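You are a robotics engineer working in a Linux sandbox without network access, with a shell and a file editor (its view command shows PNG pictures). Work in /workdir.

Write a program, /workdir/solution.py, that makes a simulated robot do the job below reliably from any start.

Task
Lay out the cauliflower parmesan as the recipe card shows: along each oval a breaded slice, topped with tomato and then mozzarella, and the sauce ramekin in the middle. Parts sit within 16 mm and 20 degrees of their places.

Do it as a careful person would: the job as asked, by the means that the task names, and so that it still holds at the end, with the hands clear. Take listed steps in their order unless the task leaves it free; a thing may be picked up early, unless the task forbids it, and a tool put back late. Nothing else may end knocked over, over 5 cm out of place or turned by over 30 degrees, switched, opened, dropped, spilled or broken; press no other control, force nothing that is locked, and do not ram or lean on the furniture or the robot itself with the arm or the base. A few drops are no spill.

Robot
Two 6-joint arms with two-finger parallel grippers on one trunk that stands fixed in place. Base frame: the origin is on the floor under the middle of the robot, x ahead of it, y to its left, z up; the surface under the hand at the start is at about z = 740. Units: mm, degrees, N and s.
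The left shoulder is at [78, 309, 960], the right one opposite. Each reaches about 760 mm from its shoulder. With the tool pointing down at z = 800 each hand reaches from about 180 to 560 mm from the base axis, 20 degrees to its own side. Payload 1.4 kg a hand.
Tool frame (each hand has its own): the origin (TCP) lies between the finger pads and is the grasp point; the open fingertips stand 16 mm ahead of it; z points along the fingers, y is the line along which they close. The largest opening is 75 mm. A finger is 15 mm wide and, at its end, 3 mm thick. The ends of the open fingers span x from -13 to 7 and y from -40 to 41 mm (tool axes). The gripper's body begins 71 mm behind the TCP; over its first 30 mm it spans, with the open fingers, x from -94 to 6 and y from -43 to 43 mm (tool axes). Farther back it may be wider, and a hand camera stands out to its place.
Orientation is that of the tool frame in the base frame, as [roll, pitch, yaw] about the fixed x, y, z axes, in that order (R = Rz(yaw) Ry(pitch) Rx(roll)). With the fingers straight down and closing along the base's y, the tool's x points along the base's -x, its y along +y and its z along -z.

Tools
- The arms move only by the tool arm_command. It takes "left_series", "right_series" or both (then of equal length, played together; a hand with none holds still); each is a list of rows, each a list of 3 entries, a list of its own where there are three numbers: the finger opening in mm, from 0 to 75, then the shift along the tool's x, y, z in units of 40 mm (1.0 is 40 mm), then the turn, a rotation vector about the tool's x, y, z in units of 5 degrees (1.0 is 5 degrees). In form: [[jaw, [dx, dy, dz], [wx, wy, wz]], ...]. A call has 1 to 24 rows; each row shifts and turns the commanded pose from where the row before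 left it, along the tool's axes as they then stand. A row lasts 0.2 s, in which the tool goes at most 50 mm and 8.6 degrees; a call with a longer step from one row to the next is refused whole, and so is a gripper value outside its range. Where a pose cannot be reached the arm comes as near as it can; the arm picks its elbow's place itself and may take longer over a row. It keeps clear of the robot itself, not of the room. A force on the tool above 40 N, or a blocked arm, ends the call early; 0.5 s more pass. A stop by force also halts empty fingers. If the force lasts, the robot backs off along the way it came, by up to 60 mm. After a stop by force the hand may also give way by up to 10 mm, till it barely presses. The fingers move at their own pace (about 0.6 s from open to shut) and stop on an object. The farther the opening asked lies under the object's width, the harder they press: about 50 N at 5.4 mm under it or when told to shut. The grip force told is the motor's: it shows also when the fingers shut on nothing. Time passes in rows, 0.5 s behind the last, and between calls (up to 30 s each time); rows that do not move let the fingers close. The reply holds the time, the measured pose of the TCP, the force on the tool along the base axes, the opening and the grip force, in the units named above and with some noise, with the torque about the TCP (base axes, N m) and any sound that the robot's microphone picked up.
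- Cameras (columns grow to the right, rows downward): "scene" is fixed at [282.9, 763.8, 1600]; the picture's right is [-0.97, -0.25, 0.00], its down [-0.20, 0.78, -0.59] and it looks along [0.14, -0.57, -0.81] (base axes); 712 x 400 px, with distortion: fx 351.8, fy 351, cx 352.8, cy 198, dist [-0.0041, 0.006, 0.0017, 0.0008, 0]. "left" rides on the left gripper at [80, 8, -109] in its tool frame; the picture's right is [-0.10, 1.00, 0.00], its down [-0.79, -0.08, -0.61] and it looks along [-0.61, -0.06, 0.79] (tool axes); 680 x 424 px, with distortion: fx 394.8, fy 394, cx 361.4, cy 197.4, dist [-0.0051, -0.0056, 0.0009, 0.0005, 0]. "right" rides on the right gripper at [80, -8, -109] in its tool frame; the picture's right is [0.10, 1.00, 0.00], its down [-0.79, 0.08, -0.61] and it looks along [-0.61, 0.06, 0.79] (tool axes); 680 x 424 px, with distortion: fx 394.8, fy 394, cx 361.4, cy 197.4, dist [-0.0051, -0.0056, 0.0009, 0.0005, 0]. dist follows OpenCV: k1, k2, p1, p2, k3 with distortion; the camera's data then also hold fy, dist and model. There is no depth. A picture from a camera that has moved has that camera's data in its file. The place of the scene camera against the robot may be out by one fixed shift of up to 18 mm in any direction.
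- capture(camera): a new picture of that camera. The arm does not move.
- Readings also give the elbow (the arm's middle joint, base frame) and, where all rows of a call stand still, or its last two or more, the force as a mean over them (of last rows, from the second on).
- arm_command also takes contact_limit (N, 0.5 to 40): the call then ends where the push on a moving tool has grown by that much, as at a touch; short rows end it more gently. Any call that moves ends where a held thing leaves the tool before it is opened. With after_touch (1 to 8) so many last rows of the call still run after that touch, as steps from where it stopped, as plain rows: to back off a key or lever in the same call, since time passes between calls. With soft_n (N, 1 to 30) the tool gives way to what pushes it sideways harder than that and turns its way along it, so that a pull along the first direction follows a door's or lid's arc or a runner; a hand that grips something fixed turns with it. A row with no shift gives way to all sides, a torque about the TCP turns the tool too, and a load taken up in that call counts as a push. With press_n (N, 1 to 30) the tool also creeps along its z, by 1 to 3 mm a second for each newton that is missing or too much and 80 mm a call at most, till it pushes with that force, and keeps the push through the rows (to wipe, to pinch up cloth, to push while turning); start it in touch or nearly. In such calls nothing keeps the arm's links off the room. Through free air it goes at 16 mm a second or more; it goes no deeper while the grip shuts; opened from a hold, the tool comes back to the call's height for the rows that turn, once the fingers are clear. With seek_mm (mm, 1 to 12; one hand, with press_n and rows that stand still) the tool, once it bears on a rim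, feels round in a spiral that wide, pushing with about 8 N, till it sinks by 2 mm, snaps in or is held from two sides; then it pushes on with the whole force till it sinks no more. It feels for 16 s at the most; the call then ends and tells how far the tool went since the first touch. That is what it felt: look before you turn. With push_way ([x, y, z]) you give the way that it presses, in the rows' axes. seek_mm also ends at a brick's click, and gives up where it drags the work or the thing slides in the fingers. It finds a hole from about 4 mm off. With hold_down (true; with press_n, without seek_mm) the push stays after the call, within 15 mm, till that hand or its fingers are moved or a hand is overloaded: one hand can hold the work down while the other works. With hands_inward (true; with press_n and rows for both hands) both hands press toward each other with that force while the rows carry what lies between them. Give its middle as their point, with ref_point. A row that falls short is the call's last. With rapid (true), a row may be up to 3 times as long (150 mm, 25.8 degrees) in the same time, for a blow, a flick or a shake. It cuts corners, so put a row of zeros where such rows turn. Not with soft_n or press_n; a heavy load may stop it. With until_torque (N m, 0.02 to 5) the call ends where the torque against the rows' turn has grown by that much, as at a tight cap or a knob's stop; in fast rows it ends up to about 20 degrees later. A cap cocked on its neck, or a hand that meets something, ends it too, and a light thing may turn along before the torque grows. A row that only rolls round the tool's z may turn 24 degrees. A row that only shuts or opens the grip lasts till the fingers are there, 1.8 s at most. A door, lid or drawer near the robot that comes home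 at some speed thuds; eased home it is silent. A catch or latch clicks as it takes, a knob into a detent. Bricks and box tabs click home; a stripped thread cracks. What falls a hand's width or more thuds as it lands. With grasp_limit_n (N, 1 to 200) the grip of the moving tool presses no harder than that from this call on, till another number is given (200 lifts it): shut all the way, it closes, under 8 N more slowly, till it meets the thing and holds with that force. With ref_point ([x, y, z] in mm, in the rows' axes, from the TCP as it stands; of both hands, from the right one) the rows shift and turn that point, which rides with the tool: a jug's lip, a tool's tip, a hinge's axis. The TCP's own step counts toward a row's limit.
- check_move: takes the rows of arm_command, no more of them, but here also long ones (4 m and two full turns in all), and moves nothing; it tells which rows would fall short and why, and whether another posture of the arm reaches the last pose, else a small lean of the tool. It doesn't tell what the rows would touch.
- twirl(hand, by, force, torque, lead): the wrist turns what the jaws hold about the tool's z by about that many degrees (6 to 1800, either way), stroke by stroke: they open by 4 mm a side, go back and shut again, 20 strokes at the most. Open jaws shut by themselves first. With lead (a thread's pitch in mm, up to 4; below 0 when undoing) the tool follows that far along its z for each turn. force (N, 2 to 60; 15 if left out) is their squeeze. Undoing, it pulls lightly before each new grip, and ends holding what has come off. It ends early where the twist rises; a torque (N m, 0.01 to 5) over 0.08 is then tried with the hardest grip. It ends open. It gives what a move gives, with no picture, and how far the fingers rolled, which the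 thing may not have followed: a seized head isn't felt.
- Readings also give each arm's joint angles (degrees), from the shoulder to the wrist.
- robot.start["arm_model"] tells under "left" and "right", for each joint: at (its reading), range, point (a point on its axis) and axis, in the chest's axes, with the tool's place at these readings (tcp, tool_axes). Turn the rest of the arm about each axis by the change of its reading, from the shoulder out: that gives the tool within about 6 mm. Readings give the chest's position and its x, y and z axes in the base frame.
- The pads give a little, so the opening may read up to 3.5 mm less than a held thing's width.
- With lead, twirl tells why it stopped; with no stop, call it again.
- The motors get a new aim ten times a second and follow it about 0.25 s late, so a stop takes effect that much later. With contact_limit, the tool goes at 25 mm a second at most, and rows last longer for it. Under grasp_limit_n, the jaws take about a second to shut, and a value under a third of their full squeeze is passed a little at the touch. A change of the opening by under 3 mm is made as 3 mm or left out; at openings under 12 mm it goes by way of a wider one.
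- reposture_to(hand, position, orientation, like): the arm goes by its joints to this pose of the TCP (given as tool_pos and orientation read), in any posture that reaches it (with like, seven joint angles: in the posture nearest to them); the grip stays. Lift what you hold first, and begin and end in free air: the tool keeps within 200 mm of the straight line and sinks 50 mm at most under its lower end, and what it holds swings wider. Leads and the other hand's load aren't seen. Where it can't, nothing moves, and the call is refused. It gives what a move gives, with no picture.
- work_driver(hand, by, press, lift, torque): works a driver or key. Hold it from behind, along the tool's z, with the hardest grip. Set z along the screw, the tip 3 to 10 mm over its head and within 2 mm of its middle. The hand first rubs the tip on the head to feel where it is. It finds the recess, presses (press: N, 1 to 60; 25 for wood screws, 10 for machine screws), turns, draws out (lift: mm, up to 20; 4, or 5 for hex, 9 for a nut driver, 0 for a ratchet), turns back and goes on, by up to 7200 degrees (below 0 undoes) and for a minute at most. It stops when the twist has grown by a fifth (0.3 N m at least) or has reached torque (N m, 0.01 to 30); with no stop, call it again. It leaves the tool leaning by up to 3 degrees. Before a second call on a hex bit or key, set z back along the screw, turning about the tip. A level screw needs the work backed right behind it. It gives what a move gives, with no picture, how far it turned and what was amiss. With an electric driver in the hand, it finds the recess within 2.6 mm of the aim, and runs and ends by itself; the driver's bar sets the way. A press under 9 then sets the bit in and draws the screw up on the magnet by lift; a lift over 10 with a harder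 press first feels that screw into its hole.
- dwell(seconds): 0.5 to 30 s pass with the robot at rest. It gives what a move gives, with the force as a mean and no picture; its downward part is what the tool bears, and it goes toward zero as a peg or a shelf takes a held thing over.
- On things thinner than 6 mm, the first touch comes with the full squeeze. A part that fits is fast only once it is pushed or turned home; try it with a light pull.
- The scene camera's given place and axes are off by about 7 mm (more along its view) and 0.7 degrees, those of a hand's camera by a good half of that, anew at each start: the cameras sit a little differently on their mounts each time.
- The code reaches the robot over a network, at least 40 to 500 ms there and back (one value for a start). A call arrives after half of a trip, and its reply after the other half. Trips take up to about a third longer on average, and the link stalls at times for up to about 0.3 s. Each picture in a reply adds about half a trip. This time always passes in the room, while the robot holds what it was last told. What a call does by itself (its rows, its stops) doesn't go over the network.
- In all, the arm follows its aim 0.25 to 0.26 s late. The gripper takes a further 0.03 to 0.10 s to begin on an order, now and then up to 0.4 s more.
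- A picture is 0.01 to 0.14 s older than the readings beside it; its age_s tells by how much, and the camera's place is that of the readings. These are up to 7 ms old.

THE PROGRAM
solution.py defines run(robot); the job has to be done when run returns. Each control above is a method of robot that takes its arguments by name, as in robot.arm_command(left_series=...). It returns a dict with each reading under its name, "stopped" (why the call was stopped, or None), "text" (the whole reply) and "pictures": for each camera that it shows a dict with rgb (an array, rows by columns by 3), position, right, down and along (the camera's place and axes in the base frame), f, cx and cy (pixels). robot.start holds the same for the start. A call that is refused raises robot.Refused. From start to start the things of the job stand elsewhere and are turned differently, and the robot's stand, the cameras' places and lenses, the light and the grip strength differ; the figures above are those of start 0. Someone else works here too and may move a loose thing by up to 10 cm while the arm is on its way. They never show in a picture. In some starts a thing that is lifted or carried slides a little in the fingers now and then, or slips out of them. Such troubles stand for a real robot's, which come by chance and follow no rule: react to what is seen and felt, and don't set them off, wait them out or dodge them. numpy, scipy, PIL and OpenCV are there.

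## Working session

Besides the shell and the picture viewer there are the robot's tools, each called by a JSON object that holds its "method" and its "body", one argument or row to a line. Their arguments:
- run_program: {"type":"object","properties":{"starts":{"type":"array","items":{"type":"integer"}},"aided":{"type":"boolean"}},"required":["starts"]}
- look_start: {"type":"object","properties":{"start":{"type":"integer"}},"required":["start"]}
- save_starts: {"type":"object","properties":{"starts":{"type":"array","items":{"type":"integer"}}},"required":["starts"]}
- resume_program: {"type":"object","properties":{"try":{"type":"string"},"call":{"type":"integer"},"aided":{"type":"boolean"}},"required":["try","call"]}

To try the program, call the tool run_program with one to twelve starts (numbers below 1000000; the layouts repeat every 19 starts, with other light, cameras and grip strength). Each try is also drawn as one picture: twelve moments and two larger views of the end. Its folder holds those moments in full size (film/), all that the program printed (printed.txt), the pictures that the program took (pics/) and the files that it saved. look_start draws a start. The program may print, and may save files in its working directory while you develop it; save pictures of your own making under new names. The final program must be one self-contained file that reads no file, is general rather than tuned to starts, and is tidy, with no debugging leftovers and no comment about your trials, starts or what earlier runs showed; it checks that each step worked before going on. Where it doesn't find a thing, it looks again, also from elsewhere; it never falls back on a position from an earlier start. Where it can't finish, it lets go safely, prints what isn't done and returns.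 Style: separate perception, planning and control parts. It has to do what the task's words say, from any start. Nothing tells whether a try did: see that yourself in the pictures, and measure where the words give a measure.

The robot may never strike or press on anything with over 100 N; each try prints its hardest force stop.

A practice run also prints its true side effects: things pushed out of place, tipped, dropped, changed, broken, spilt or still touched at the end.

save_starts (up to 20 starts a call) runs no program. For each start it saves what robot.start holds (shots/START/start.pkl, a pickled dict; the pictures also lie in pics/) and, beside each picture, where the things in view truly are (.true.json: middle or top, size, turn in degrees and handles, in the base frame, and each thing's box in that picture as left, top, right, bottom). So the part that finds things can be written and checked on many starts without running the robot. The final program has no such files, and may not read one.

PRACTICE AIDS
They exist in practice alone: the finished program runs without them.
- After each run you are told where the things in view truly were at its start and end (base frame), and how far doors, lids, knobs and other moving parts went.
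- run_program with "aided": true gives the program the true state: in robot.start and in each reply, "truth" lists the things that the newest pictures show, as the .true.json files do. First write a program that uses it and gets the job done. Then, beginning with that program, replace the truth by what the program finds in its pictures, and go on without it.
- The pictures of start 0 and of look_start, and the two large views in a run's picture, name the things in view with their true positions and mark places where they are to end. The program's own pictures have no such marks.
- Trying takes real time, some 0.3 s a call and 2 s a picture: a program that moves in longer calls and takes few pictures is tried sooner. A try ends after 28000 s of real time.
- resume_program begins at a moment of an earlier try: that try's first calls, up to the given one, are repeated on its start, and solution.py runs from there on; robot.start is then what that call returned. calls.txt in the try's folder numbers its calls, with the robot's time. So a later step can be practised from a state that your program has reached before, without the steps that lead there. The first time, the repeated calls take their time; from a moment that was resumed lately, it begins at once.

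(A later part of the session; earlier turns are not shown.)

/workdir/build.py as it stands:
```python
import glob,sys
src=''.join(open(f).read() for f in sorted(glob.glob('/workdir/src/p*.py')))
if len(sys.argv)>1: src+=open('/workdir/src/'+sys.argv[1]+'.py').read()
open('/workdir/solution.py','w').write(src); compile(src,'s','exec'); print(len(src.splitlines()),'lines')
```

```bash
cd /workdir && cat src/p8_job.py; cat ev.py; cat t17.py; cat t28.py; cat logs.py
```

```text
# ======================================================================================
# The job
# ======================================================================================

TABLE = np.array([440.0, 160.0]) + grid(240, 600, 40)       # what the hands can reach, and a little more
HIGH, MIDDLING, LOW = (960, 1080), (850, 1000), (825, 870)  # heights of the TCP for looking


class Scout:
    """Looks about with the hand cameras and keeps the world up to date."""

    def __init__(self, arms, world):
        self.arms, self.world = arms, world

    def use(self, hand):
        """An arm, with the other one out of its way."""
        for arm in self.arms.values():
            if arm.hand != hand:
                arm.park()
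        return self.arms[hand]

    def views(self, arm, xy, z, heights, count, worth=None, like=None, until=np.inf):
        """Yield views of some points, each from another side, till all are seen as well as `until`."""
        worth = np.ones(len(xy)) if worth is None else worth
        tried, seen, holding = [], np.zeros(len(xy)), arm.held is not None
        while len(tried) < count and seen.min() < until:
            wanted = worth * (np.maximum(1 - seen / until, 0) + 0.01)
            pose = viewpoint(self.world, arm, xy, z, wanted, heights, tried, like)
            if pose is None:
                return
            tried.append(pose)
            try:
                self.use(arm.hand).travel(pose)
            except Surprise as surprise:
                if holding:
                    raise
                print(f"Trying another viewpoint: {surprise}.")
                continue
            view = arm.view()
            seen += view.shows(at_height(xy, z))
            yield view

    def side_of(self, arm, xy):
        """The points that this arm is to look at."""
        return xy[(xy[:, 1] - 20) * arm.model.side >= -40]

    def calibrate(self):
        calibration = Calibration(arm.model for arm in self.arms.values())
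        for arm in self.arms.values():
            views = []
            for _ in range(3):
                views += self.first_sighting(arm, calibration)
                if calibration.count(arm.model):
                    views += self.more_sightings(arm, calibration)
                if calibration.count(arm.model) >= 6:
                    break
            else:
                raise Failure(f"the {arm.hand} camera does not find the baking sheet")
            fingers = locate_fingers(views)
            if fingers is not None:
                calibration.add_fingers(arm.model, fingers)
        self.world.sheet = calibration.sheet
        views = self.look_over(TABLE, HIGH)
        self.find_missing(views, TABLE)
        self.find_trays(views)
        tomatoes = self.world.of_kind(TOMATO)
        if tomatoes:
            xy = np.vstack([tomato.outline[::10] for tomato in tomatoes])
            arm = min(self.arms.values(), key=lambda arm: abs(xy[:, 1].mean() - 300 * arm.model.side))
            close = list(self.views(arm, xy, FLOOR_Z, (830, 960), 7))
            around = np.vstack([tomato.xy + grid(24, 24, 4) for tomato in tomatoes])
            tracks = find_tracks(close, TOMATO, around, FLOOR_Z, spread=14)
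            calibration.add_landmarks([track for track in tracks if len(track) > 2])
            self.world.sheet = calibration.sheet
            views += close
        for view in views:
            view.refresh()
        self.take_stock(views, TABLE)

    def first_sighting(self, arm, calibration):
        """Search for the sheet, first where it is known or likely to be."""
        sheet, views = calibration.sheet, []
        likely = TABLE[np.linalg.norm(TABLE - (sheet.xy if sheet else TABLE.mean(0)), axis=1) < 170]
        for view in itertools.chain(self.views(arm, likely, FLOOR_Z, HIGH, 3),
                                    self.views(arm, self.side_of(arm, TABLE), FLOOR_Z, HIGH, 6, until=1.0)):
            views.append(view)
            shown = TABLE[view.shows(at_height(TABLE, FLOOR_Z)) > 0].mean(0)
            yaws = (sheet.yaw if sheet else -45) + np.arange(-90, 90, 4.0)
            sighting = best_sighting(view, sheet_guesses(view, shown, 240, yaws), UNCALIBRATED, least=90)
            if sighting:
                calibration.add(sighting)
                break
        return views

    def more_sightings(self, arm, calibration):
        views = []
        for view in self.views(arm, calibration.sheet.place(PATTERN[::5]), FLOOR_Z, MIDDLING, 9):
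            views.append(view)
            sheet = calibration.sheet
            sighting = best_sighting(view, [sheet], UNCALIBRATED) or best_sighting(
                view, sheet_guesses(view, sheet.xy, 120, sheet.yaw + np.arange(-44, 45, 4.0)), UNCALIBRATED, least=90)
            if sighting:
                calibration.add(sighting)
        return views

    def look_over(self, area, heights):
        """Views that together show all of an area well."""
        views = []
        for arm in sorted(self.arms.values(), key=lambda arm: -abs(arm.pose[1] - parking_pose(arm.model.side)[1])):
            own = self.side_of(arm, area)
            if len(own):
                views += self.views(arm, own, FLOOR_Z, heights, 3 + len(own) // 40, until=1.3)
        return views

    def find_trays(self, views):
        world, trays = self.world, []
        for kinds in ((SLICE, RAW_SLICE, RAMEKIN), (TOMATO, MOZZARELLA)):
            xy = [thing.xy for thing in world.of_kind(*kinds) if world.sheet.depth(thing.xy) < 0]
            tray = find_tray(views, np.mean(xy, 0), 40) if xy else None
            trays += [tray] if tray else []
        world.trays = trays

    def find_missing(self, views, area):
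        """Search the views for the things that are not known, on the ground and on top of others."""
        world = self.world
        places = np.unique(np.round((area[:, None] + grid(20, 20, 4)).reshape(-1, 2) / 4), axis=0) * 4
        for kinds in ((RAMEKIN,), (SLICE, RAW_SLICE), (TOMATO,), (MOZZARELLA,)):
            kind, missing = kinds[0], sum(kind.count for kind in kinds) - len(world.of_kind(*kinds))
            if missing <= 0:
                continue
            found = find(views, kind, places, FLOOR_Z, witnesses=2)
            for support in world.things:
                if not world.above(support):
                    found += find(views, kind, support.xy + grid(44, 44, 4), support.top, witnesses=2)
            for thing in sorted(found, key=lambda thing: -thing.score):
                if thing.z == FLOOR_Z and len(world.trays) == 2:
                    thing.z = float(world.ground(thing.xy))
                if missing and all(thing.distance(other) > 30 for other in world.of_kind(*kinds, RAMEKIN)):
                    world.things.append(thing)
                    missing -= 1
        slices = world.of_kind(SLICE, RAW_SLICE)
        for thing in slices:
            paler = thing.redness < np.median([other.redness for other in slices]) - 0.09
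            thing.kind = RAW_SLICE if paler else SLICE

    def take_stock(self, views, area):
        """Check the known things that the views show, and search for the missing ones."""
        world = self.world
        for thing in sorted(world.things, key=lambda thing: -thing.z):
            if not world.above(thing) and sum(sight_of(view, thing) > 0.3 for view in views) > 1:
                found = find(views, thing.kind, thing.xy + grid(16, 16, 4), thing.z)
                if found:
                    thing.lies_at(found[0])
                else:
                    world.things.remove(thing)
        self.find_missing(views, area)

    def follow_sheet(self, view, guess=None):
        """Take the sheet's pose from a view that shows it about where it was, or where it is guessed."""
        world = self.world
        guess = guess or world.sheet
        sighting = best_sighting(view, [guess], CALIBRATED, world.things_after(world.sheet, guess), least=35)
        if sighting:
            world.move(world.sheet, sighting.sheet(guess.yaw))
        return sighting is not None

    def check_sheet(self, views):
        """False if the views should show the sheet, but don't, not even a hand's length away."""
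        sheet = self.world.sheet
        pattern = at_height(sheet.place(PATTERN[::5]), FLOOR_Z)
        shown = {view: view.shows(pattern).mean() for view in views}
        views = sorted((view for view in views if shown[view] > 0.3), key=shown.get, reverse=True)
        return (not views or any(self.follow_sheet(view) for view in views)
                or any(self.follow_sheet(view, guess) for view in views
                       for guess in sheet_guesses(view, sheet.xy, 120, sheet.yaw + np.arange(-44, 45, 3.0))))

    def check_trays(self, views):
        for tray in self.world.trays:
            rim = at_height(tray.place(TRAY.outline), RIM_Z)
            if np.mean(np.max([view.shows(rim) for view in views], 0) > 0.2) > 0.75:
                found = find_tray(views, tray.xy, 20) or find_tray(views, tray.xy, 120)
                if found:
                    tray.xy, tray.yaw = found.xy, found.yaw

    def survey(self, where=None):
        """Look at the table anew: round a place first, then at all of it if something is missing."""
        world = self.world
        areas = [] if where is None else [(TABLE[np.linalg.norm(TABLE - where, axis=1) < 170], MIDDLING)]
        for area, heights in areas + [(TABLE, HIGH)]:
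            views = self.look_over(area, heights)
            sheet_found = self.check_sheet(views)
            self.check_trays(views)
            self.take_stock(views, area)
            if sheet_found and all(len(world.of_kind(kind)) >= kind.count for kind in RECIPE):
                break

    def confirm(self, arm, thing, like):
        """Look at a thing from near and correct its pose; a large correction needs a second view.

        The two arms disagree a little about a place, so a tray and its load are shifted along with it.
        """
        world = self.world
        pan, seen = world.pan_under(thing.xy), False
        for view in self.views(arm, thing.xy + 1.2 * (thing.outline[::3] - thing.xy), thing.top, LOW, 3, like=like):
            if pan is world.sheet:
                self.follow_sheet(view)
            for found in find_in(view, thing.kind, thing.xy + grid(28, 28, 4), thing.z)[:1]:
                as_thought = misplacement(found, thing) < 0.45 and (thing.kind.round or abs(wrap(found.yaw - thing.yaw)) < 90)
                if pan in world.trays and found.distance(thing) < 20:
                    world.move(pan, replace(pan, xy=pan.xy + found.xy - thing.xy))
                thing.lies_at(found)
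                if as_thought:
                    return
                seen = True
        if not seen:
            raise Surprise(f"a {thing.kind.name} is not where it was", thing.xy)

    def last_look(self, arm, part):
        """Look at a part from just over it; returns how far it lies from where it was thought to be."""
        found = find_in(arm.view(), part.kind, part.xy + grid(12, 12, 4), part.z, leniency=0.15)
        if found and misplacement(found[0], part) < 0.6:
            return found[0].xy - part.xy
        part.doubts += 1
        if found or part.doubts < 2:
            raise Surprise(f"a {part.kind.name} does not lie between the fingers", part.xy)
        return np.zeros(2)

    def confirm_place(self, arm, place, like):
        """Look at a place with the part in the hand; returns the place as it now is."""
        world = self.world
        sheet, support = replace(world.sheet), world.under(place)
        if sheet.depth(place.xy) < 0:
            return place
        xy = np.vstack([(support or place).outline[::3], sheet.place(PATTERN[::10])])
        worth = np.where(np.arange(len(xy)) < len(xy) - len(PATTERN[::10]), 3.0, 1.0)
        low = travel_height(arm.held.kind)
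        sheet_seen, support_seen = False, support is None
        for view in self.views(arm, xy, FLOOR_Z, (low, low + 30), 4, worth, like):
            sheet_seen = self.follow_sheet(view) or sheet_seen
            support_seen = support_seen or find_in(view, support.kind, support.xy + grid(4, 4, 4), support.z)
            if sheet_seen and support_seen:
                return replace(place, xy=world.sheet.place(sheet.local(place.xy)),
                               yaw=place.yaw + world.sheet.yaw - sheet.yaw)
        raise Surprise(f"the place for a {place.kind.name} is not as it was", place.xy)


class Cook:
    """Brings one part after the other to its place."""

    def __init__(self, robot):
        self.world = World()
        left, right = (Arm(robot, hand) for hand in SIDES)
        left.partner, right.partner = right, left
        self.arms = {"left": left, "right": right}
        self.scout = Scout(self.arms, self.world)
        self.way_back = None    # the pose at which the part in the hand was taken

    def work(self):
        self.scout.calibrate()
        inspected, surprises, pending = False, 0, None
        for _ in range(80):
            try:
                if pending:
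                    self.let_go()
                    self.scout.survey(pending.where)
                    pending = None
                transfer = next_transfer(self.world)
                if transfer:
                    inspected = False
                    self.carry_out(transfer)
                elif inspected:
                    return
                else:
                    self.scout.survey(self.world.sheet.xy)
                    inspected = True
            except Surprise as surprise:
                print(f"Looking again: {surprise}.")
                pending, surprises = surprise, surprises + 1
                if surprises > 20:
                    break
        raise Failure("too many tries")

    def carry_out(self, planned):
        world, part = self.world, planned.part
        arm = self.scout.use(planned.hand)
        self.scout.confirm(arm, part, at_least(planned.pick, TRAVEL_Z))
        transfer = direct_transfer(world, part, planned.place, [arm.hand])
        if transfer.cost > planned.cost + RELAY_COST:
            return
        self.way_back = self.pick(arm, part, transfer.pick)
        arm.rise()
        place = self.scout.confirm_place(arm, transfer.place, at_least(transfer.put, TRAVEL_Z))
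        put = transfer.put + np.r_[place.xy - transfer.place.xy, self.way_back[2] - transfer.pick[2],
                                   place.yaw - transfer.place.yaw, 0]
        self.put(arm, place, put)
        part.tries += any(misplacement(place, own) < 1 for own in places_for(world, part.kind))
        self.scout.confirm(arm, part, at_least(put, TRAVEL_Z))

    def pick(self, arm, part, pose):
        """Grip a part; returns the pose at which the hand has it."""
        arm.open(opening_for(part.kind))
        arm.travel(pose)
        hover = np.array([0, 0, part.kind.height + 10])
        arm.line_up(pose[:3] + hover)
        offset = self.scout.last_look(arm, part)
        part.xy, pose = part.xy + offset, pose + np.r_[offset, 0, 0, 0]
        arm.line_up(pose[:3] + hover)
        gap = arm.set_down(pose[:3])
        if np.linalg.norm(gap) > 6:
            raise Surprise(f"the fingers do not get down beside a {part.kind.name}", part.xy)
        arm.grip(part)
        self.world.things.remove(part)
        return pose - [0, 0, gap[2], 0, 0]

    def put(self, arm, place, pose):
        part = arm.held
        arm.travel(pose)
        arm.line_up(pose[:3] + [0, 0, 16])
        arm.set_down(pose[:3] - [0, 0, 0.5])
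        part.lies_at(place)
        self.world.things.append(part)
        arm.open(opening_for(part.kind))
        arm.rise()

    def let_go(self):
        """Empty the hands and lift them; a part that is still held goes back where it was taken."""
        for arm in self.arms.values():
            if arm.held:
                self.put(arm, arm.held, self.way_back)
            elif arm.jaw < opening_for(MOZZARELLA):
                arm.open(75.0)
            arm.rise()

    def finish(self):
        """Take the hands clear and tell what is left undone."""
        for _ in range(3):
            try:
                self.let_go()
                for arm in self.arms.values():
                    arm.park()
                break
            except Surprise as surprise:
                print(f"The hands are not clear yet: {surprise}.")
        undone = [f"{len(places)} x {kind.name}" for kind in RECIPE
                  for places in [open_work(self.world, kind)[1] if self.world.sheet else range(kind.count)] if places]
        print("Not in place: " + ", ".join(undone) + "." if undone else "All parts are in place.")


def run(robot):
    cook = Cook(robot)
    try:
        cook.work()
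    except (Failure, Surprise, robot.Refused) as trouble:
        print(f"Stopping: {trouble}.")
    cook.finish()
from logs import *
import re
def judge(T):
    S=[t for t in T if t['name'][:5]=='lined'][0]; S=Pan(SHEET_SIZE,np.array(S['centre'][:2]),S['yaw']); out=[]
    for nm,z in (('bread',753),('tomat',767),('vegan',778),('sauce',762)):
        P=S.place(OVAL_CENTRES) if nm!='sauce' else [S.xy]; TT=[t for t in T if t['name'][:5]==nm]
        e=[min([np.linalg.norm(p-t['centre'][:2])+99*(abs(t['centre'][2]-z)>2 or t['tilt']>5) for t in TT]+[999]) for p in P]
        out.append('%s %.1f'%(nm[0],max(e)))
        if nm=='bread': out.append('yaw %.0f%s'%(max(abs(wrap(t['yaw']-S.yaw,180)) for t in TT),'' if np.ptp([abs(wrap(t['yaw']-S.yaw))>90 for t in TT]*np.ones(1))==0 else ' FLIP'))
    return ' '.join(out)
for d in sorted(sum((glob.glob(f'runs/{r}*') for r in sys.argv[1:]),[])):
    start,L=pickle.load(open(d+'/log.pkl','rb')); V=[l for l in L if l[0]=='view']
    last=max(l[1] for l in L if l[0]=='move' and l[2]['held']); T={}
    for l in V:
        if l[1]>last and l[2]['truth']:
            for t in l[2]['truth']: T[(t['name'],tuple(np.round(np.array(t['centre'])/6)))]=t
    tr=open(d+'/trace.txt').read(); F=max(np.linalg.norm(l[4][h+'_force']) for l in L if l[0]=='call' and l[2]!='capture' for h in SIDES)
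    print(d[5:],judge(list(T.values())) if T else '','| picks',len(re.findall(r'#\d+ grip',tr)),'views',len(V),'maxF %.0f'%F,'sounds',{l[4]['sound'] for l in L if l[0]=='call' and l[4].get('sound')} or '')
from logs import *
import re
for run in sys.argv[1:]:
    start,L=load(run); out=[]
    for l in L:
        if l[0]!='view' or l[2]['pose'][2]>812 or l[2]['load'] is not None: continue
        v=mkview(start,l[2]); W=mkworld(l[2]['world'])
        t=min(W.things,key=lambda t:np.linalg.norm(t.xy-l[2]['pose'][:2])-t.z*1e-3)
        if not t.kind.round or t.kind is RAMEKIN: continue
        best=None
        for dz in np.arange(-9,12.1,1.5):
            xy=t.xy+(t.xy-v.position[:2])*(-dz)/(v.position[2]-t.top)
            f=best_pose([v],t.kind,xy,[t.yaw] if t.kind.round else t.yaw+np.arange(-6,7,3),t.z+dz,8,1,1.5)
            f=best_pose([v],t.kind,f.xy,[f.yaw],t.z+dz,1,.33,.7)
            if best is None or f.score>best.score: best=f
        f0=best_pose([v],t.kind,t.xy,[t.yaw] if t.kind.round else t.yaw+np.arange(-6,7,3),t.z,8,1,2.5)
        out.append('%s%s%d %+.1f (%.1f)'%(t.kind.name[0],l[2]['hand'][0].upper(),l[1],best.z-t.z,best.score))
    print(run,' | '.join(out))
# collect sightings and tomato fixes with truth, for a pooled model study
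from logs import *
from multiprocessing import Pool
def fit3(v,t):
    best=None
    for dz in np.arange(-12,12.1,1.5):
        xy=t.xy+(t.xy-v.position[:2])*(-dz)/(v.position[2]-t.top)
        f=best_pose([v],t.kind,xy,[0],t.z+dz,2,.5,1.,.5)
        if best is None or f.score>best.score: best=f
    return best
def work(run):
    start,L=load(run); S=[];T=[]; TS=None
    for l in L:
        if l[0]!='view' or l[2]['world']['sheet'] is None or l[1]>600: continue
        v=mkview(start,l[2]); W=mkworld(l[2]['world'])
        s=best_sighting(v,[W.sheet],UNCALIBRATED,W.things,least=100)
        if s: S.append((l[2]['hand'],v.joints,v.drive,s.position,s.axes,s.firmness,l[2]['load'] is not None))
        for t in l[2]['truth']:
            c=np.array(t['centre'])
            if t['name'][:5]=='lined': TS=(c[:2],W.sheet.yaw+wrap(t['yaw']-W.sheet.yaw,180))
            if t['name'][:5]=='tomat' and c[2]==749 and np.linalg.norm(c-v.position)<330:
                F=find_in(v,TOMATO,c[:2]+grid(20,20,4),744.)
                if F and F[0].score>.8 and sight_of(v,F[0])>.3:
                    f=fit3(v,F[0]); T.append((l[2]['hand'],v.joints,v.drive,(at_height(f.xy,f.z+5.5)-v.position)@v.axes,c+[0,0,.5]))
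    M={h:(ArmModel(h,start),[l for l in L if l[0]=='view' and l[2]['hand']==h][-1][2]['errors']) for h in SIDES}
    return run,S,T,TS,M
if __name__=='__main__':
    R=Pool(2).map(work,['015_start3','015_start4','015_start5','015_start14']+['016_start%d'%k for k in (19,20,21,25,26,27,28,29)])
    pickle.dump(R,open('tmp/R.pkl','wb')); print([(len(r[1]),len(r[2])) for r in R])
from lib import *
from tools_view import montage
def load(run):
    d=glob.glob(f'/workdir/runs/{run}*')[0] if not run.startswith('/') else run
    return pickle.load(open(d+'/log.pkl','rb'))
def mkview(start,d,errors=None):
    m=ArmModel(d['hand'],start); m.errors=d['errors'] if errors is None else errors
    pic=dict(d['pic']); pic['rgb']=cv2.imdecode(pic['rgb'],1)
    return View(pic,m,d['drive'],d['opening'],d['load'])
KN={k.name:k for k in (SLICE,RAW_SLICE,TOMATO,MOZZARELLA,RAMEKIN)}
def mkworld(w):
    W=World(); W.sheet=w['sheet'] and Pan(SHEET_SIZE,*w['sheet']); W.trays=[Pan(TRAY_SIZE,*t) for t in w['trays']]
    W.things=[Thing(KN[n],xy,yaw,z) for n,xy,yaw,z in w['things']]; return W
def draw(start,l,over=True):
    v=mkview(start,l[2]); im=v.rgb[...,::-1].copy(); W=mkworld(l[2]['world'])
    if over:
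        for t in W.things:
            for q in v.project(at_height(t.outline,t.top)): 
                if abs(q).max()<2000: cv2.circle(im,tuple(np.round(q).astype(int)),1,(255,0,0),-1)
        if W.sheet:
            for q in v.project(at_height(W.sheet.place(PATTERN[::3]),744)):
                if abs(q).max()<2000: cv2.circle(im,tuple(np.round(q).astype(int)),1,(0,160,0),-1)
    cv2.putText(im,'#%d %s'%(l[1],l[2]['hand']),(5,415),0,.7,(0,255,255),2); return im
def show(run,lo,hi=None,cols=3,over=True,scale=1,out='tmp/a.png'):
    start,L=load(run); ns=lo if hi is None else range(lo,hi+1)
    ims=[draw(start,l,over) for l in L if l[0]=='view' and l[1] in ns]; montage(ims,min(cols,len(ims)),out,scale); print(len(ims),'views')
def calls(run,lo,hi):
    start,L=load(run)
    for l in L:
        if l[0]=='call' and lo<=l[1]<=hi and l[2]!='capture':
            r=l[4]; print(l[1],l[2],l[3] if l[2]=='arm_command' else '',r.get('time_s'),[(r.get(h+'_tool_pos'),r.get(h+'_grip_width'),r.get(h+'_finger_force')) for h in SIDES if r.get(h+'_tool_pos',[0,0,0])[2]<900],r.get('stopped') or '',r.get('sound',''))
```

```bash
cd /workdir && cp -r src src_v3 && python build.py dev && cat lib.py && ls runs | tail -30
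```

```text
1887 lines
import glob,pickle,sys,time
src=''.join(open(f).read() for f in sorted(glob.glob('/workdir/src/p*.py')))
open('/workdir/tmp/all.py','w').write(src)
exec(compile(src,'/workdir/tmp/all.py','exec'))
np.set_printoptions(precision=2,suppress=True,linewidth=190)
004_start1
005_start0
005_start1
006_start1
006_start3
006_start9
007_start1
008_start0
009_start0
010_start0
011_start0
012_start1
012_start2
012_start3
012_start4
013_start0
014_start0
015_start14
015_start3
015_start4
015_start5
016_start19
016_start20
016_start21
016_start25
016_start26
016_start27
016_start28
016_start29
017_start1
```

{"method": "run_program", "body": {
  "starts": [20,21,28,29],
  "aided": true
}}

```text
start 20: the program ran to its end; ended at 1149 s after 446 calls; force stops 0; side effects: none; picture: runs/018_start20/film.png
truly, at the start (base frame, mm): lined baking sheet middle [330.0, 150.0, 747.0], turned -6.0 degrees; breaded cauliflower slice middle [288.0, 478.0, 753.0], turned -86.0 degrees; tomato slice middle [247.0, -163.0, 749.0], turned -88.0 degrees; vegan mozzarella slice middle [245.0, -90.0, 749.0], turned -88.0 degrees; breaded cauliflower slice middle [288.0, 360.0, 753.0], turned 87.0 degrees; tomato slice middle [345.0, -87.0, 749.0], turned -38.0 degrees; vegan mozzarella slice middle [250.0, -236.0, 749.0], turned -88.0 degrees; breaded cauliflower slice middle [388.0, 477.0, 753.0], turned 94.0 degrees; tomato slice middle [350.0, -233.0, 749.0], turned 12.0 degrees; vegan mozzarella slice middle [347.0, -160.0, 749.0], turned -88.0 degrees; breaded cauliflower slice middle [387.0, 359.0, 753.0], turned -93.0 degrees; tomato slice middle [447.0, -157.0, 749.0], turned 62.0 degrees; vegan mozzarella slice middle [449.0,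 -230.0, 749.0], turned -88.0 degrees; sauce ramekin middle [493.0, 358.0, 762.0], turned -90.0 degrees; topping tray middle [347.0, -160.0, 747.0], turned -88.0 degrees; recipe card middle [673.0, -102.0, 873.0], turned -87.0 degrees
truly, at the end (base frame, mm): lined baking sheet middle [330.0, 150.0, 747.0], turned -6.0 degrees; breaded cauliflower slice middle [253.0, 209.0, 753.0], turned -7.0 degrees; tomato slice middle [248.0, 207.0, 767.0], turned 177.0 degrees; vegan mozzarella slice middle [246.0, 208.0, 778.0], turned -85.0 degrees; breaded cauliflower slice middle [238.0, 107.0, 753.0], turned -7.0 degrees; tomato slice middle [420.0, 192.0, 767.0], turned -3.0 degrees; vegan mozzarella slice middle [242.0, 107.0, 778.0], turned -153.0 degrees; breaded cauliflower slice middle [423.0, 189.0, 753.0], turned -7.0 degrees; tomato slice middle [235.0, 102.0, 767.0], turned -44.0 degrees; vegan mozzarella slice middle [421.0, 191.0, 778.0], turned -43.0 degrees; breaded cauliflower slice middle [416.0, 90.0, 753.0], turned -8.0 degrees; tomato slice middle [414.0, 92.0, 767.0], turned 86.0 degrees; vegan mozzarella slice middle [418.0, 94.0, 778.0], turned -93.0 degrees; sauce ramekin middle [332.0, 148.0, 762.0], turned -120.0 degrees; cauliflower tray middle [393.0, 418.0, 747.0], turned -90.0 degrees; topping tray middle [348.0, -160.0, 747.0], turned -88.0 degrees
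All parts are in place.
calls 446 time 1148.4 cpu 25

start 21: the program ran to its end; ended at 2199 s after 924 calls; force stops 0; side effects: none; picture: runs/018_start21/film.png
truly, at the start (base frame, mm): lined baking sheet middle [491.0, 279.0, 747.0], turned -107.0 degrees; breaded cauliflower slice middle [426.0, 670.0, 753.0], turned -88.0 degrees; tomato slice middle [393.0, -90.0, 749.0], turned -86.0 degrees; breaded cauliflower slice middle [423.0, 552.0, 753.0], turned 85.0 degrees; vegan mozzarella slice middle [398.0, -163.0, 749.0], turned -86.0 degrees; breaded cauliflower slice middle [526.0, 667.0, 753.0], turned 92.0 degrees; tomato slice middle [498.0, -155.0, 749.0], turned 14.0 degrees; vegan mozzarella slice middle [492.0, -83.0, 749.0], turned -86.0 degrees; breaded cauliflower slice middle [523.0, 550.0, 753.0], turned -95.0 degrees; tomato slice middle [592.0, -75.0, 749.0], turned 64.0 degrees; vegan mozzarella slice middle [598.0, -148.0, 749.0], turned -86.0 degrees; sauce ramekin middle [628.0, 545.0, 762.0], turned -92.0 degrees; cauliflower tray middle [530.0, 608.0, 747.0], turned -92.0 degrees; unbreaded cauliflower slice middle [631.0, 657.0, 752.0], turned -84.0 degrees
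truly, at the end (base frame, mm): lined baking sheet middle [491.0, 278.0, 747.0], turned -107.0 degrees; breaded cauliflower slice middle [468.0, 373.0, 753.0], turned -112.0 degrees; tomato slice middle [467.0, 377.0, 767.0], turned -23.0 degrees; vegan mozzarella slice middle [467.0, 377.0, 778.0], turned -32.0 degrees; breaded cauliflower slice middle [420.0, 209.0, 753.0], turned -108.0 degrees; tomato slice middle [563.0, 353.0, 767.0], turned 18.0 degrees; vegan mozzarella slice middle [506.0, 183.0, 778.0], turned -52.0 degrees; breaded cauliflower slice middle [516.0, 183.0, 753.0], turned -108.0 degrees; tomato slice middle [516.0, 186.0, 767.0], turned 73.0 degrees; vegan mozzarella slice middle [568.0, 352.0, 778.0], turned -48.0 degrees; breaded cauliflower slice middle [566.0, 349.0, 753.0], turned -109.0 degrees; tomato slice middle [421.0, 212.0, 767.0], turned 94.0 degrees; vegan mozzarella slice middle [419.0, 213.0, 778.0], turned 9.0 degrees; sauce ramekin middle [484.0, 279.0, 762.0], turned -121.0 degrees; cauliflower tray middle [530.0, 608.0, 747.0], turned -92.0 degrees
Looking again: a tomato slice slipped out.
Looking again: a tomato slice is not where it was.
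Looking again: a tomato slice is not where it was.
Looking again: a breaded slice is missing.
Looking again: a breaded slice does not lie between the fingers.
Looking again: a breaded slice does not lie between the fingers.
Looking again: the fingers do not get down beside a tomato slice.
Looking again: a tomato slice slipped out.
All parts are in place.
calls 924 time 2199.1 cpu 98

start 28: the program ran to its end; ended at 1211 s after 502 calls; force stops 0; side effects: none; picture: runs/018_start28/film.png
truly, at the start (base frame, mm): lined baking sheet middle [453.0, 140.0, 747.0], turned -7.0 degrees; breaded cauliflower slice middle [346.0, 533.0, 753.0], turned -92.0 degrees; tomato slice middle [337.0, -153.0, 749.0], turned -89.0 degrees; vegan mozzarella slice middle [336.0, -80.0, 749.0], turned -89.0 degrees; breaded cauliflower slice middle [333.0, 416.0, 753.0], turned 81.0 degrees; tomato slice middle [436.0, -78.0, 749.0], turned -39.0 degrees; vegan mozzarella slice middle [338.0, -226.0, 749.0], turned -89.0 degrees; breaded cauliflower slice middle [445.0, 522.0, 753.0], turned 88.0 degrees; tomato slice middle [438.0, -224.0, 749.0], turned 11.0 degrees; vegan mozzarella slice middle [437.0, -151.0, 749.0], turned -89.0 degrees; breaded cauliflower slice middle [432.0, 405.0, 753.0], turned -99.0 degrees; tomato slice middle [537.0, -149.0, 749.0], turned 61.0 degrees; vegan mozzarella slice middle [538.0, -222.0, 749.0], turned -89.0 degrees; sauce ramekin middle [536.0, 392.0, 762.0], turned -96.0 degrees; cauliflower tray middle [443.0, 463.0, 747.0], turned -96.0 degrees; topping tray middle [437.0, -151.0, 747.0], turned -89.0 degrees
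truly, at the end (base frame, mm): lined baking sheet middle [453.0, 140.0, 747.0], turned -7.0 degrees; breaded cauliflower slice middle [536.0, 80.0, 753.0], turned -9.0 degrees; tomato slice middle [533.0, 83.0, 767.0], turned -60.0 degrees; vegan mozzarella slice middle [545.0, 180.0, 778.0], turned -48.0 degrees; breaded cauliflower slice middle [375.0, 199.0, 753.0], turned -8.0 degrees; tomato slice middle [544.0, 180.0, 767.0], turned -7.0 degrees; vegan mozzarella slice middle [362.0, 105.0, 778.0], turned -78.0 degrees; breaded cauliflower slice middle [547.0, 178.0, 753.0], turned -6.0 degrees; tomato slice middle [360.0, 102.0, 767.0], turned 52.0 degrees; vegan mozzarella slice middle [370.0, 199.0, 778.0], turned -45.0 degrees; breaded cauliflower slice middle [361.0, 101.0, 753.0], turned -8.0 degrees; tomato slice middle [372.0, 200.0, 767.0], turned 102.0 degrees; vegan mozzarella slice middle [535.0, 80.0, 778.0], turned -78.0 degrees; sauce ramekin middle [455.0, 138.0, 762.0], turned -126.0 degrees; cauliflower tray middle [443.0, 463.0, 747.0], turned -96.0 degrees; topping tray middle [438.0, -151.0, 747.0], turned -89.0 degrees
Looking again: a tomato slice does not lie between the fingers.
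All parts are in place.
calls 502 time 1211.1 cpu 27

start 29: the program ran to its end; ended at 1142 s after 463 calls; force stops 0; side effects: none; picture: runs/018_start29/film.png
truly, at the start (base frame, mm): lined baking sheet middle [338.0, 144.0, 747.0], turned -96.0 degrees; breaded cauliflower slice middle [274.0, 521.0, 753.0], turned -89.0 degrees; tomato slice middle [247.0, -191.0, 749.0], turned -94.0 degrees; vegan mozzarella slice middle [252.0, -118.0, 749.0], turned -94.0 degrees; breaded cauliflower slice middle [269.0, 404.0, 753.0], turned 84.0 degrees; tomato slice middle [352.0, -124.0, 749.0], turned -44.0 degrees; vegan mozzarella slice middle [243.0, -264.0, 749.0], turned -94.0 degrees; breaded cauliflower slice middle [374.0, 517.0, 753.0], turned 91.0 degrees; tomato slice middle [343.0, -270.0, 749.0], turned 6.0 degrees; vegan mozzarella slice middle [347.0, -197.0, 749.0], turned -94.0 degrees; breaded cauliflower slice middle [369.0, 399.0, 753.0], turned -96.0 degrees; tomato slice middle [447.0, -203.0, 749.0], turned 56.0 degrees; vegan mozzarella slice middle [443.0, -276.0, 749.0], turned -94.0 degrees; sauce ramekin middle [474.0, 393.0, 762.0], turned -93.0 degrees; topping tray middle [347.0, -197.0, 747.0], turned -94.0 degrees; cauliflower tray middle [377.0, 458.0, 747.0], turned -93.0 degrees
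truly, at the end (base frame, mm): lined baking sheet middle [338.0, 144.0, 747.0], turned -96.0 degrees; tomato slice middle [282.0, 59.0, 767.0], turned -160.0 degrees; breaded cauliflower slice middle [279.0, 61.0, 753.0], turned -96.0 degrees; tomato slice middle [397.0, 228.0, 767.0], turned -1.0 degrees; vegan mozzarella slice middle [283.0, 62.0, 778.0], turned -150.0 degrees; breaded cauliflower slice middle [377.0, 50.0, 753.0], turned -93.0 degrees; tomato slice middle [381.0, 54.0, 767.0], turned 0.0 degrees; vegan mozzarella slice middle [396.0, 227.0, 778.0], turned -49.0 degrees; breaded cauliflower slice middle [393.0, 227.0, 753.0], turned -98.0 degrees; vegan mozzarella slice middle [380.0, 52.0, 778.0], turned -80.0 degrees; sauce ramekin middle [336.0, 147.0, 762.0], turned -123.0 degrees; cauliflower tray middle [377.0, 458.0, 747.0], turned -93.0 degrees; topping tray middle [348.0, -197.0, 747.0], turned -94.0 degrees; unbreaded cauliflower slice middle [478.0, 505.0, 752.0], turned -85.0 degrees
All parts are in place.
calls 463 time 1141.9 cpu 31
```

```bash
cd /workdir && python ev.py 018; cat runs/018_start21/trace.txt | cut -c1-260 | head -230
```

```text
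018_start20 b 5.3 yaw 2 t 7.8 v 6.4 s 2.8 | picks 13 views 103 maxF 8 sounds 
018_start21 b 4.8 yaw 5 t 97.7 v 8.0 s 7.1 | picks 15 views 251 maxF 10 sounds 
018_start28 b 3.5 yaw 2 t 3.6 v 4.6 s 2.8 | picks 14 views 114 maxF 8 sounds 
018_start29 b 4.5 yaw 10 t 4.0 v 7.6 s 3.6 | picks 13 views 107 maxF 8 sounds 
   sighting left 227 0.97 0 [ 487.8  282.7 -106.3]
   sighting right 259 0.89 0 [ 484.3  283.  -106.8]
   sheet [484.4 288.8] -106.2 trays [(array([512.9, 621.9]), 0), (array([492.1, -75.6]), 5)]
   s(616,562,744)0.85 b(411,684,744,-86,r0.35)0.89 b(509,564,744,-92,r0.35)0.88 b(408,565,744,88,r0.35)0.87 b(512,685,744,94,r0.34)0.84 u(616,677,744,-83,r0.15)0.74 t(484,-1,744)0.93 t(392,-84,744)0.91 t(499,-147,744)0.89 t(590,-64,744)0.86 m(385,-12,744)0.98 
   calibrated #122 [ 1.6 -0.4 -0.1  1.5 -0.6 -1.4  3.2 -0.4  3.7 -0.1 -0.6  0.1  0.2  0.2  1.3  0.6] cpu 18
   calibrated #122 [ 1.7 -0.7 -0.1 -1.3 -1.5 -3.4  0.7 -0.5  1.   0.1 -0.4 -0.2  0.5  0.3  1.   0.9] cpu 18
#122 left breaded slice [508.8 563.8] -> [556.9 359.4] cost 0.5
   #126 confirm [1.3 0. ] 0.4 views 1
   #131 look [-0.7  0.7]
   #132 down [509.3 561.3 764.1] gap [ 0.1  0.5 -0.7] w 75.0 0.0
   #133 grip 52.4 5.9
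   #136 place [-0.8  1.5] -0.1 views 1
   #139 down [555.2 357.8 764.3] gap [-3.1  0.4  0.1] w 52.4 5.6
   #144 confirm [1.2 1.1] -0.7 views 1
#144 left breaded slice [412.1 684.3] -> [460.  389.1] cost 0.3
   #146 confirm [-4.   0.7] 0.6 views 1
   #150 look [ 0.7 -0.7]
   #152 down [409.  682.  763.9] gap [-1.1 -1.8 -1.5] w 74.3 0.1
   #153 grip 52.9 2.6
   #157 place [ 1. -2.] -0.1 views 1
   #162 down [460.3 384.8 764.8] gap [-0.4  0.4 -0.6] w 51.3 5.2
   #167 confirm [-2.6 -3.8] -2.8 views 1
#167 left breaded slice [405.7 565.8] -> [409.9 220.3] cost 0.3
   #169 confirm [ 2.  -1.3] -0.5 views 1
   #172 look [0.7 0. ]
   #173 down [408.4 563.1 763.5] gap [-0.1  0.3 -1. ] w 74.3 0.0
   #174 grip 54.2 7.4
   #178 place [ 2.1 -2.7] 0.0 views 1
   #181 down [412.3 218.9 764. ] gap [-1.6  1.7 -0.7] w 54.2 7.5
   #186 confirm [ 1.7 -1.7] 1.2 views 1
#186 left breaded slice [510.9 684. ] -> [506.3 189.3] cost 3.8
   #190 confirm [-2.  -0.7] 1.4 views 1
   #193 look [2.  2.6]
   #196 down [511.5 678.8 763.4] gap [ 0.   0.7 -0.7] w 74.1 0.1
   #197 grip 53.7 4.9
   #201 place [1.7 0.8] 0.1 views 1
   #207 down [510.  196.9 763.7] gap [-1.5 -1.4  0.8] w 53.7 4.7
   #212 confirm [2.6 1.9] 2.1 views 1
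#212 left tomato slice [484.1  -1.3] -> [555.9 358.4] cost 0.1
   #215 confirm [ 4.  -1.4]  views 1
   #219 look [ 0.  -0.4]
   #222 down [486.   -0.7 762.6] gap [-2.1  2.6 -1.6] w 69.9 0.0
   #225 STOP stopped in row 2 (left hand): the held thing left the tool; the commanded pose is now the  []
   #226 grip 47.9 1.8
   #231 place [1.4 1.3] 0.1 views 2
   #234 down [554.1 359.5 781.7] gap [-1.6  0.6 -1.4] w 47.9 0.9
   #239 confirm [-0.7  0. ]  views 1
#239 left tomato slice [396.3 -85.4] -> [461.2 387.5] cost 0.1
   #242 confirm [-1.  -2.4]  views 1
   #245 look [ 0.  -0.7]
   #248 down [393.8 -86.7 762.4] gap [ 1.7 -1.  -2.7] w 69.9 0.1
   #252 grip 48.3 1.0
   #253 STOP stopped in row 1 (left hand): the held thing left the tool; the commanded pose is now the  []
   #260 place [-0.5  0.8] -0.0 views 2
   #266 down [458.5 387.7 782.6] gap [-1.7  0.4 -0.9] w 48.1 0.6
   #271 confirm [-2.7 -0.5]  views 1
#271 right tomato slice [593.2 -68.1] -> [411.1 219.6] cost 2.3
   #276 confirm [-0.6  4. ]  views 1
   #281 look [-1.   1.6]
   #283 down [585.5 -64.7 762.3] gap [-0.4  1.   0.5] w 70.0 0.0
   #287 grip 48.3 1.5
   #290 place [-0.4  0. ] 0.0 views 1
   #292 STOP stopped in row 6 (right hand): the held thing left the tool; the commanded pose is now the []
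Looking again: a tomato slice slipped out.
#295 survey [407.8 216.3]
   sheet [482.1 288.7] -106.1 trays [(array([510.2, 620.6]), 0), (array([494.5, -75.4]), 5)]
   s(613,561,744)0.85 u(613,675,744,-83,r0.15)0.74 t(502,-146,744)0.89 m(387,-9,744)0.98 m(401,-156,744)0.93 m(495,-72,744)0.93 m(599,-137,744)0.83 b(556,360,744,-107,r0.35)0.88 b(458,381,744,-109,r0.35)0.89 b(510,193,744,-104,r0.34)0.84 t(553,359,762)0.93 t(4
   sheet [483.7 289.8] -106.3 trays [(array([514.2, 620.6]), 0), (array([492. , -75.4]), 6)]
   s(616,562,744)0.85 u(616,676,744,-80,r0.15)0.74 t(501,-147,744)0.89 m(386,-13,744)0.98 m(400,-157,744)0.93 m(492,-74,744)0.93 m(599,-137,744)0.83 b(558,361,744,-107,r0.35)0.88 b(460,382,744,-109,r0.35)0.89 b(510,193,744,-106,r0.34)0.84 t(555,359,762)0.93 t(
#354 left tomato slice [423.4 234.4] -> [479.8 276.3] cost 1.0
Looking again: a tomato slice is not where it was.
#363 survey [423.5 232.8]
   sheet [484.3 288.2] -106.3 trays [(array([514.2, 620.6]), 0), (array([492. , -75.4]), 6)]
   s(616,562,744)0.85 u(616,676,744,-80,r0.15)0.74 t(501,-147,744)0.89 m(386,-13,744)0.98 m(400,-157,744)0.93 m(492,-74,744)0.93 m(599,-137,744)0.83 b(558,359,744,-107,r0.35)0.88 b(460,381,744,-109,r0.35)0.89 b(510,193,744,-105,r0.34)0.84 t(555,358,762)0.93 t(
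#376 left tomato slice [427.5 226.3] -> [411.6 217.8] cost 4.3
Looking again: a tomato slice is not where it was.
#383 survey [427.  227.6]
   sheet [484.7 288.6] -106.1 trays [(array([514.2, 620.6]), 0), (array([492. , -75.4]), 6)]
   s(616,562,744)0.85 u(616,676,744,-80,r0.15)0.74 t(501,-147,744)0.89 m(389,-9,744)0.98 m(400,-157,744)0.93 m(492,-74,744)0.93 m(599,-137,744)0.83 b(558,360,744,-107,r0.35)0.88 b(460,381,744,-109,r0.35)0.89 b(511,193,744,-105,r0.34)0.84 t(555,359,762)0.93 t(4
   sheet [483.7 289.6] -106.3 trays [(array([513.2, 622.1]), 0), (array([493. , -75.4]), 6)]
   s(616,562,744)0.85 u(616,676,744,-80,r0.15)0.74 t(501,-148,744)0.89 m(387,-13,744)0.98 m(399,-158,744)0.93 m(492,-75,744)0.93 m(597,-139,744)0.83 b(558,361,744,-107,r0.35)0.88 b(460,382,744,-109,r0.35)0.89 b(510,193,744,-105,r0.34)0.84 t(554,360,762)0.93 t(
Looking again: a breaded slice is missing.
#445 survey None
   sheet [483.5 289.4] -106.3 trays [(array([514.7, 622.1]), 0), (array([493. , -75.4]), 6)]
   s(617,562,744)0.85 u(616,676,744,-80,r0.15)0.74 t(503,-147,744)0.89 m(387,-11,744)0.98 m(401,-157,744)0.93 m(492,-74,744)0.93 m(600,-137,744)0.83 b(557,360,744,-107,r0.35)0.88 b(459,382,744,-109,r0.35)0.89 b(510,192,744,-106,r0.34)0.84 t(555,359,762)0.93 t(
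#489 left breaded slice [411.2 207. ] -> [483.5 289.4] cost 1.3
   #496 confirm [-3.1 -2.7] 166.8 views 3
Looking again: a breaded slice does not lie between the fingers.
#502 survey [408.1 204.4]
   sheet [482.5 289.1] -106.1 trays [(array([514.7, 622.1]), 0), (array([493. , -69.4]), 6)]
   s(617,562,744)0.85 u(616,676,744,-80,r0.15)0.74 t(503,-147,744)0.89 m(388,-9,744)0.98 m(401,-157,744)0.93 m(494,-72,744)0.93 m(600,-137,744)0.83 b(556,360,744,-107,r0.35)0.88 b(458,381,744,-109,r0.35)0.89 b(510,193,744,-106,r0.34)0.84 t(554,359,762)0.93 t(4
#524 left breaded slice [412.5 215.3] -> [482.5 289.1] cost 1.2
   #533 confirm [ 14.3 -12.7] -106.0 views 3
Looking again: a breaded slice does not lie between the fingers.
#537 survey [426.9 202.6]
   sheet [483.2 289.3] -106.1 trays [(array([514.7, 622.1]), 0), (array([493. , -70.9]), 6)]
   s(617,562,744)0.85 u(616,676,744,-80,r0.15)0.74 t(503,-147,744)0.89 m(388,-9,744)0.98 m(401,-157,744)0.93 m(494,-72,744)0.93 m(600,-137,744)0.83 b(557,361,744,-107,r0.35)0.88 b(459,382,744,-109,r0.35)0.89 b(510,193,744,-106,r0.34)0.84 t(555,359,762)0.93 t(4
   sheet [483.5 287.6] -106.1 trays [(array([514.7, 621.1]), 0), (array([493. , -75.4]), 5)]
   s(616,562,744)0.85 u(616,676,744,-80,r0.15)0.74 t(498,-150,744)0.89 m(387,-13,744)0.98 m(399,-159,744)0.93 m(491,-75,744)0.93 m(597,-139,744)0.83 b(557,359,744,-107,r0.35)0.88 b(459,380,744,-109,r0.35)0.89 b(511,191,744,-106,r0.34)0.84 t(556,359,762)0.93 t(
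#605 left tomato slice [ 497.8 -150.4] -> [507.1 189.2] cost 2.3
   #616 confirm [10.3 -1.1]  views 3
   #620 look [-1.6 -0.8]
   #621 down [ 503.  -146.2  761.9] gap [-2.   3.3 -8.3] w 69.0 0.1
Looking again: the fingers do not get down beside a tomato slice.
#622 survey [ 506.5 -152.3]
   sheet [483.5 287.6] -106.1 trays [(array([514.7, 621.1]), 0), (array([492.8, -75. ]), 6)]
   s(616,562,744)0.85 u(616,676,744,-80,r0.15)0.74 t(501,-149,744)0.89 m(388,-14,744)0.98 m(401,-157,744)0.93 m(492,-75,744)0.93 m(597,-137,744)0.83 b(557,359,744,-107,r0.35)0.88 b(459,380,744,-109,r0.35)0.89 b(511,191,744,-106,r0.34)0.84 t(556,359,762)0.93 t(
#641 left tomato slice [ 500.6 -148.7] -> [507.1 189.2] cost 2.3
   #646 confirm [4. 1.]  views 1
   #651 look [ 1.7 -5.1]
   #657 down [ 502.1 -147.8  762.3] gap [ 0.9  1.7 -3.3] w 69.0 0.1
   #661 grip 48.3 1.2
   #664 STOP stopped in row 1 (left hand): the held thing left the tool; the commanded pose is now the  []
Looking again: a tomato slice slipped out.
#666 survey [451.1 228.7]
   sheet [483.9 288.9] -106.2 trays [(array([514.7, 621.1]), 0), (array([496.8, -74. ]), 6)]
   s(616,562,744)0.85 u(616,676,744,-80,r0.15)0.74 m(392,-13,744)0.98 m(405,-156,744)0.93 m(496,-74,744)0.93 m(601,-136,744)0.83 b(558,360,744,-107,r0.35)0.88 b(460,381,744,-109,r0.35)0.89 b(511,193,744,-107,r0.34)0.84 t(555,359,762)0.93 t(458,388,762)0.91 b(4
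   sheet [483.2 289.6] -106.3 trays [(array([513.7, 621.1]), 0), (array([492.8, -75.5]), 6)]
   s(616,562,744)0.85 u(616,676,744,-80,r0.15)0.74 m(388,-14,744)0.98 m(400,-159,744)0.93 m(491,-76,744)0.93 m(598,-139,744)0.83 b(557,361,744,-107,r0.35)0.88 b(459,382,744,-109,r0.35)0.89 b(511,193,744,-107,r0.34)0.84 t(555,360,762)0.93 t(456,387,762)0.91 b(4
#725 left tomato slice [481.1 221.6] -> [506.5 191.1] cost 0.0
   #730 confirm [ 1.1 -0.9]  views 1
   #735 look [-1.2  0. ]
   #737 down [479.7 220.9 780. ] gap [-0.3  0.1 -1.1] w 70.0 0.0
   #741 STOP stopped in row 1 (left hand): the held thing left the tool; the commanded pose is now the  []
   #741 grip 48.1 1.0
   #744 place [0.8 1.9] 0.0 views 1
   #752 down [506.  193.3 780.6] gap [-0.1 -0.2 -5.9] w 47.9 0.9
   #759 confirm [4.3 2.4]  views 2
#759 left mozzarella slice [387.6 -13.7] -> [461.  387.3] cost 0.0
   #761 confirm [1.7 0.7]  views 1
   #766 look [1.  0.3]
   #769 down [389.2 -11.8 762. ] gap [-0.7  2.2 -1.9] w 60.2 0.7
   #770 grip 40.3 4.8
   #774 place [-0.   0.9] -0.0 views 1
   #777 down [459.6 387.9 792.4] gap [ 0.2 -0.9 -0.4] w 40.3 4.0
   #782 confirm [-4.6  0.5]  views 1
#782 left mozzarella slice [ 401.8 -158.3] -> [507.5 191.7] cost 1.0
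   #785 confirm [ 3. -4.]  views 1
   #788 look [2.1 2.6]
   #792 down [ 403.7 -156.   762.7] gap [-1.1  0.7 -3.8] w 60.4 0.4
   #793 grip 40.0 3.6
   #797 place [ 0.6 -0.4] 0.2 views 1
   #800 down [503.4 192.7 795.1] gap [0.9 0.5 0.3] w 39.8 3.8
   #807 confirm [-7.4  1.1]  views 2
#807 left mozzarella slice [496. -79.] -> [556.9 360.4] cost 1.0
   #809 confirm [ 4.3 -0.3]  views 1
   #812 look [1.7 1.6]
   #816 down [498.3 -74.6 762.7] gap [-1.9  2.  -2.6] w 59.8 0.0
   #817 grip 40.1 6.4
   #821 place [-0.1  0.3] -0.0 views 1
   #825 down [551.9 360.3 793.8] gap [ 1.1 -0.6  1.1] w 40.1 6.4
   #832 confirm [-7.9 -0.6]  views 2
#832 left mozzarella slice [548.9 360.1] -> [556.9 358.7] cost 0.1
   #834 confirm [0.3 2.3]  views 1
   #837 look [-0.4 -0.5]
   #839 down [546.5 361.5 791.4] gap [-1.2 -3.  -0. ] w 60.2 0.1
   #840 grip 40.0 6.1
   #843 place [0.6 0.4] 0.0 views 1
   #848 down [555.2 358.9 790.9] gap [-2.6 -0.1  0.1] w 40.0 6.3
   #853 confirm [1.6 7. ]  views 1
#853 right mozzarella slice [ 606.5 -142.5] -> [412.4 217.9] cost 2.4
   #862 confirm [-4.3  5. ]  views 2
   #867 look [0.6 4.3]
   #873 down [ 597.9 -129.1  762.3] gap [-0.7  1.2 -0.7] w 60.0 0.0
   #874 grip 40.0 6.2
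   #877 place [-1.5  1.9] -0.2 views 1
   #880 down [407.1 214.6 791.5] gap [-1.3  0.5  0.7] w 40.1 4.6
   #886 confirm [0.9 2.2]  views 1
#886 left sauce ramekin [616.3 561.7] -> [483.3 289.6] cost 2.3
   #891 confirm [-1.4 -0.5]  views 1
   #895 look [4.  1.3]
   #897 down [614.  559.7 774.1] gap [-1.5 -1.   1.3] w 75.0 0.1
   #898 grip 55.4 16.2
   #901 place [ 0.6 -0.8] -0.0 views 1
   #905 down [478.2 288.8 772.3] gap [ 1.2  0.6 -0.7] w 55.4 16.1
   #910 confirm [-5.9  1.3]  views 1
#910 survey [484.7 290.2]
   sheet [482.6 289.4] -106.2 trays [(array([512.3, 620.6]), 0), (array([497.5, -74.1]), 6)]
   u(615,675,744,-80,r0.15)0.74 b(556,361,744,-107,r0.35)0.88 b(458,382,744,-109,r0.35)0.89 b(510,193,744,-107,r0.34)0.84 t(554,360,762)0.93 t(456,387,762)0.91 b(415,209,744,-116,r0.94)0.45 t(415,219,762)0.84 t(509,196,762)0.95 m(456,388,773)0.98 m(499,194,773
All parts are in place.
```

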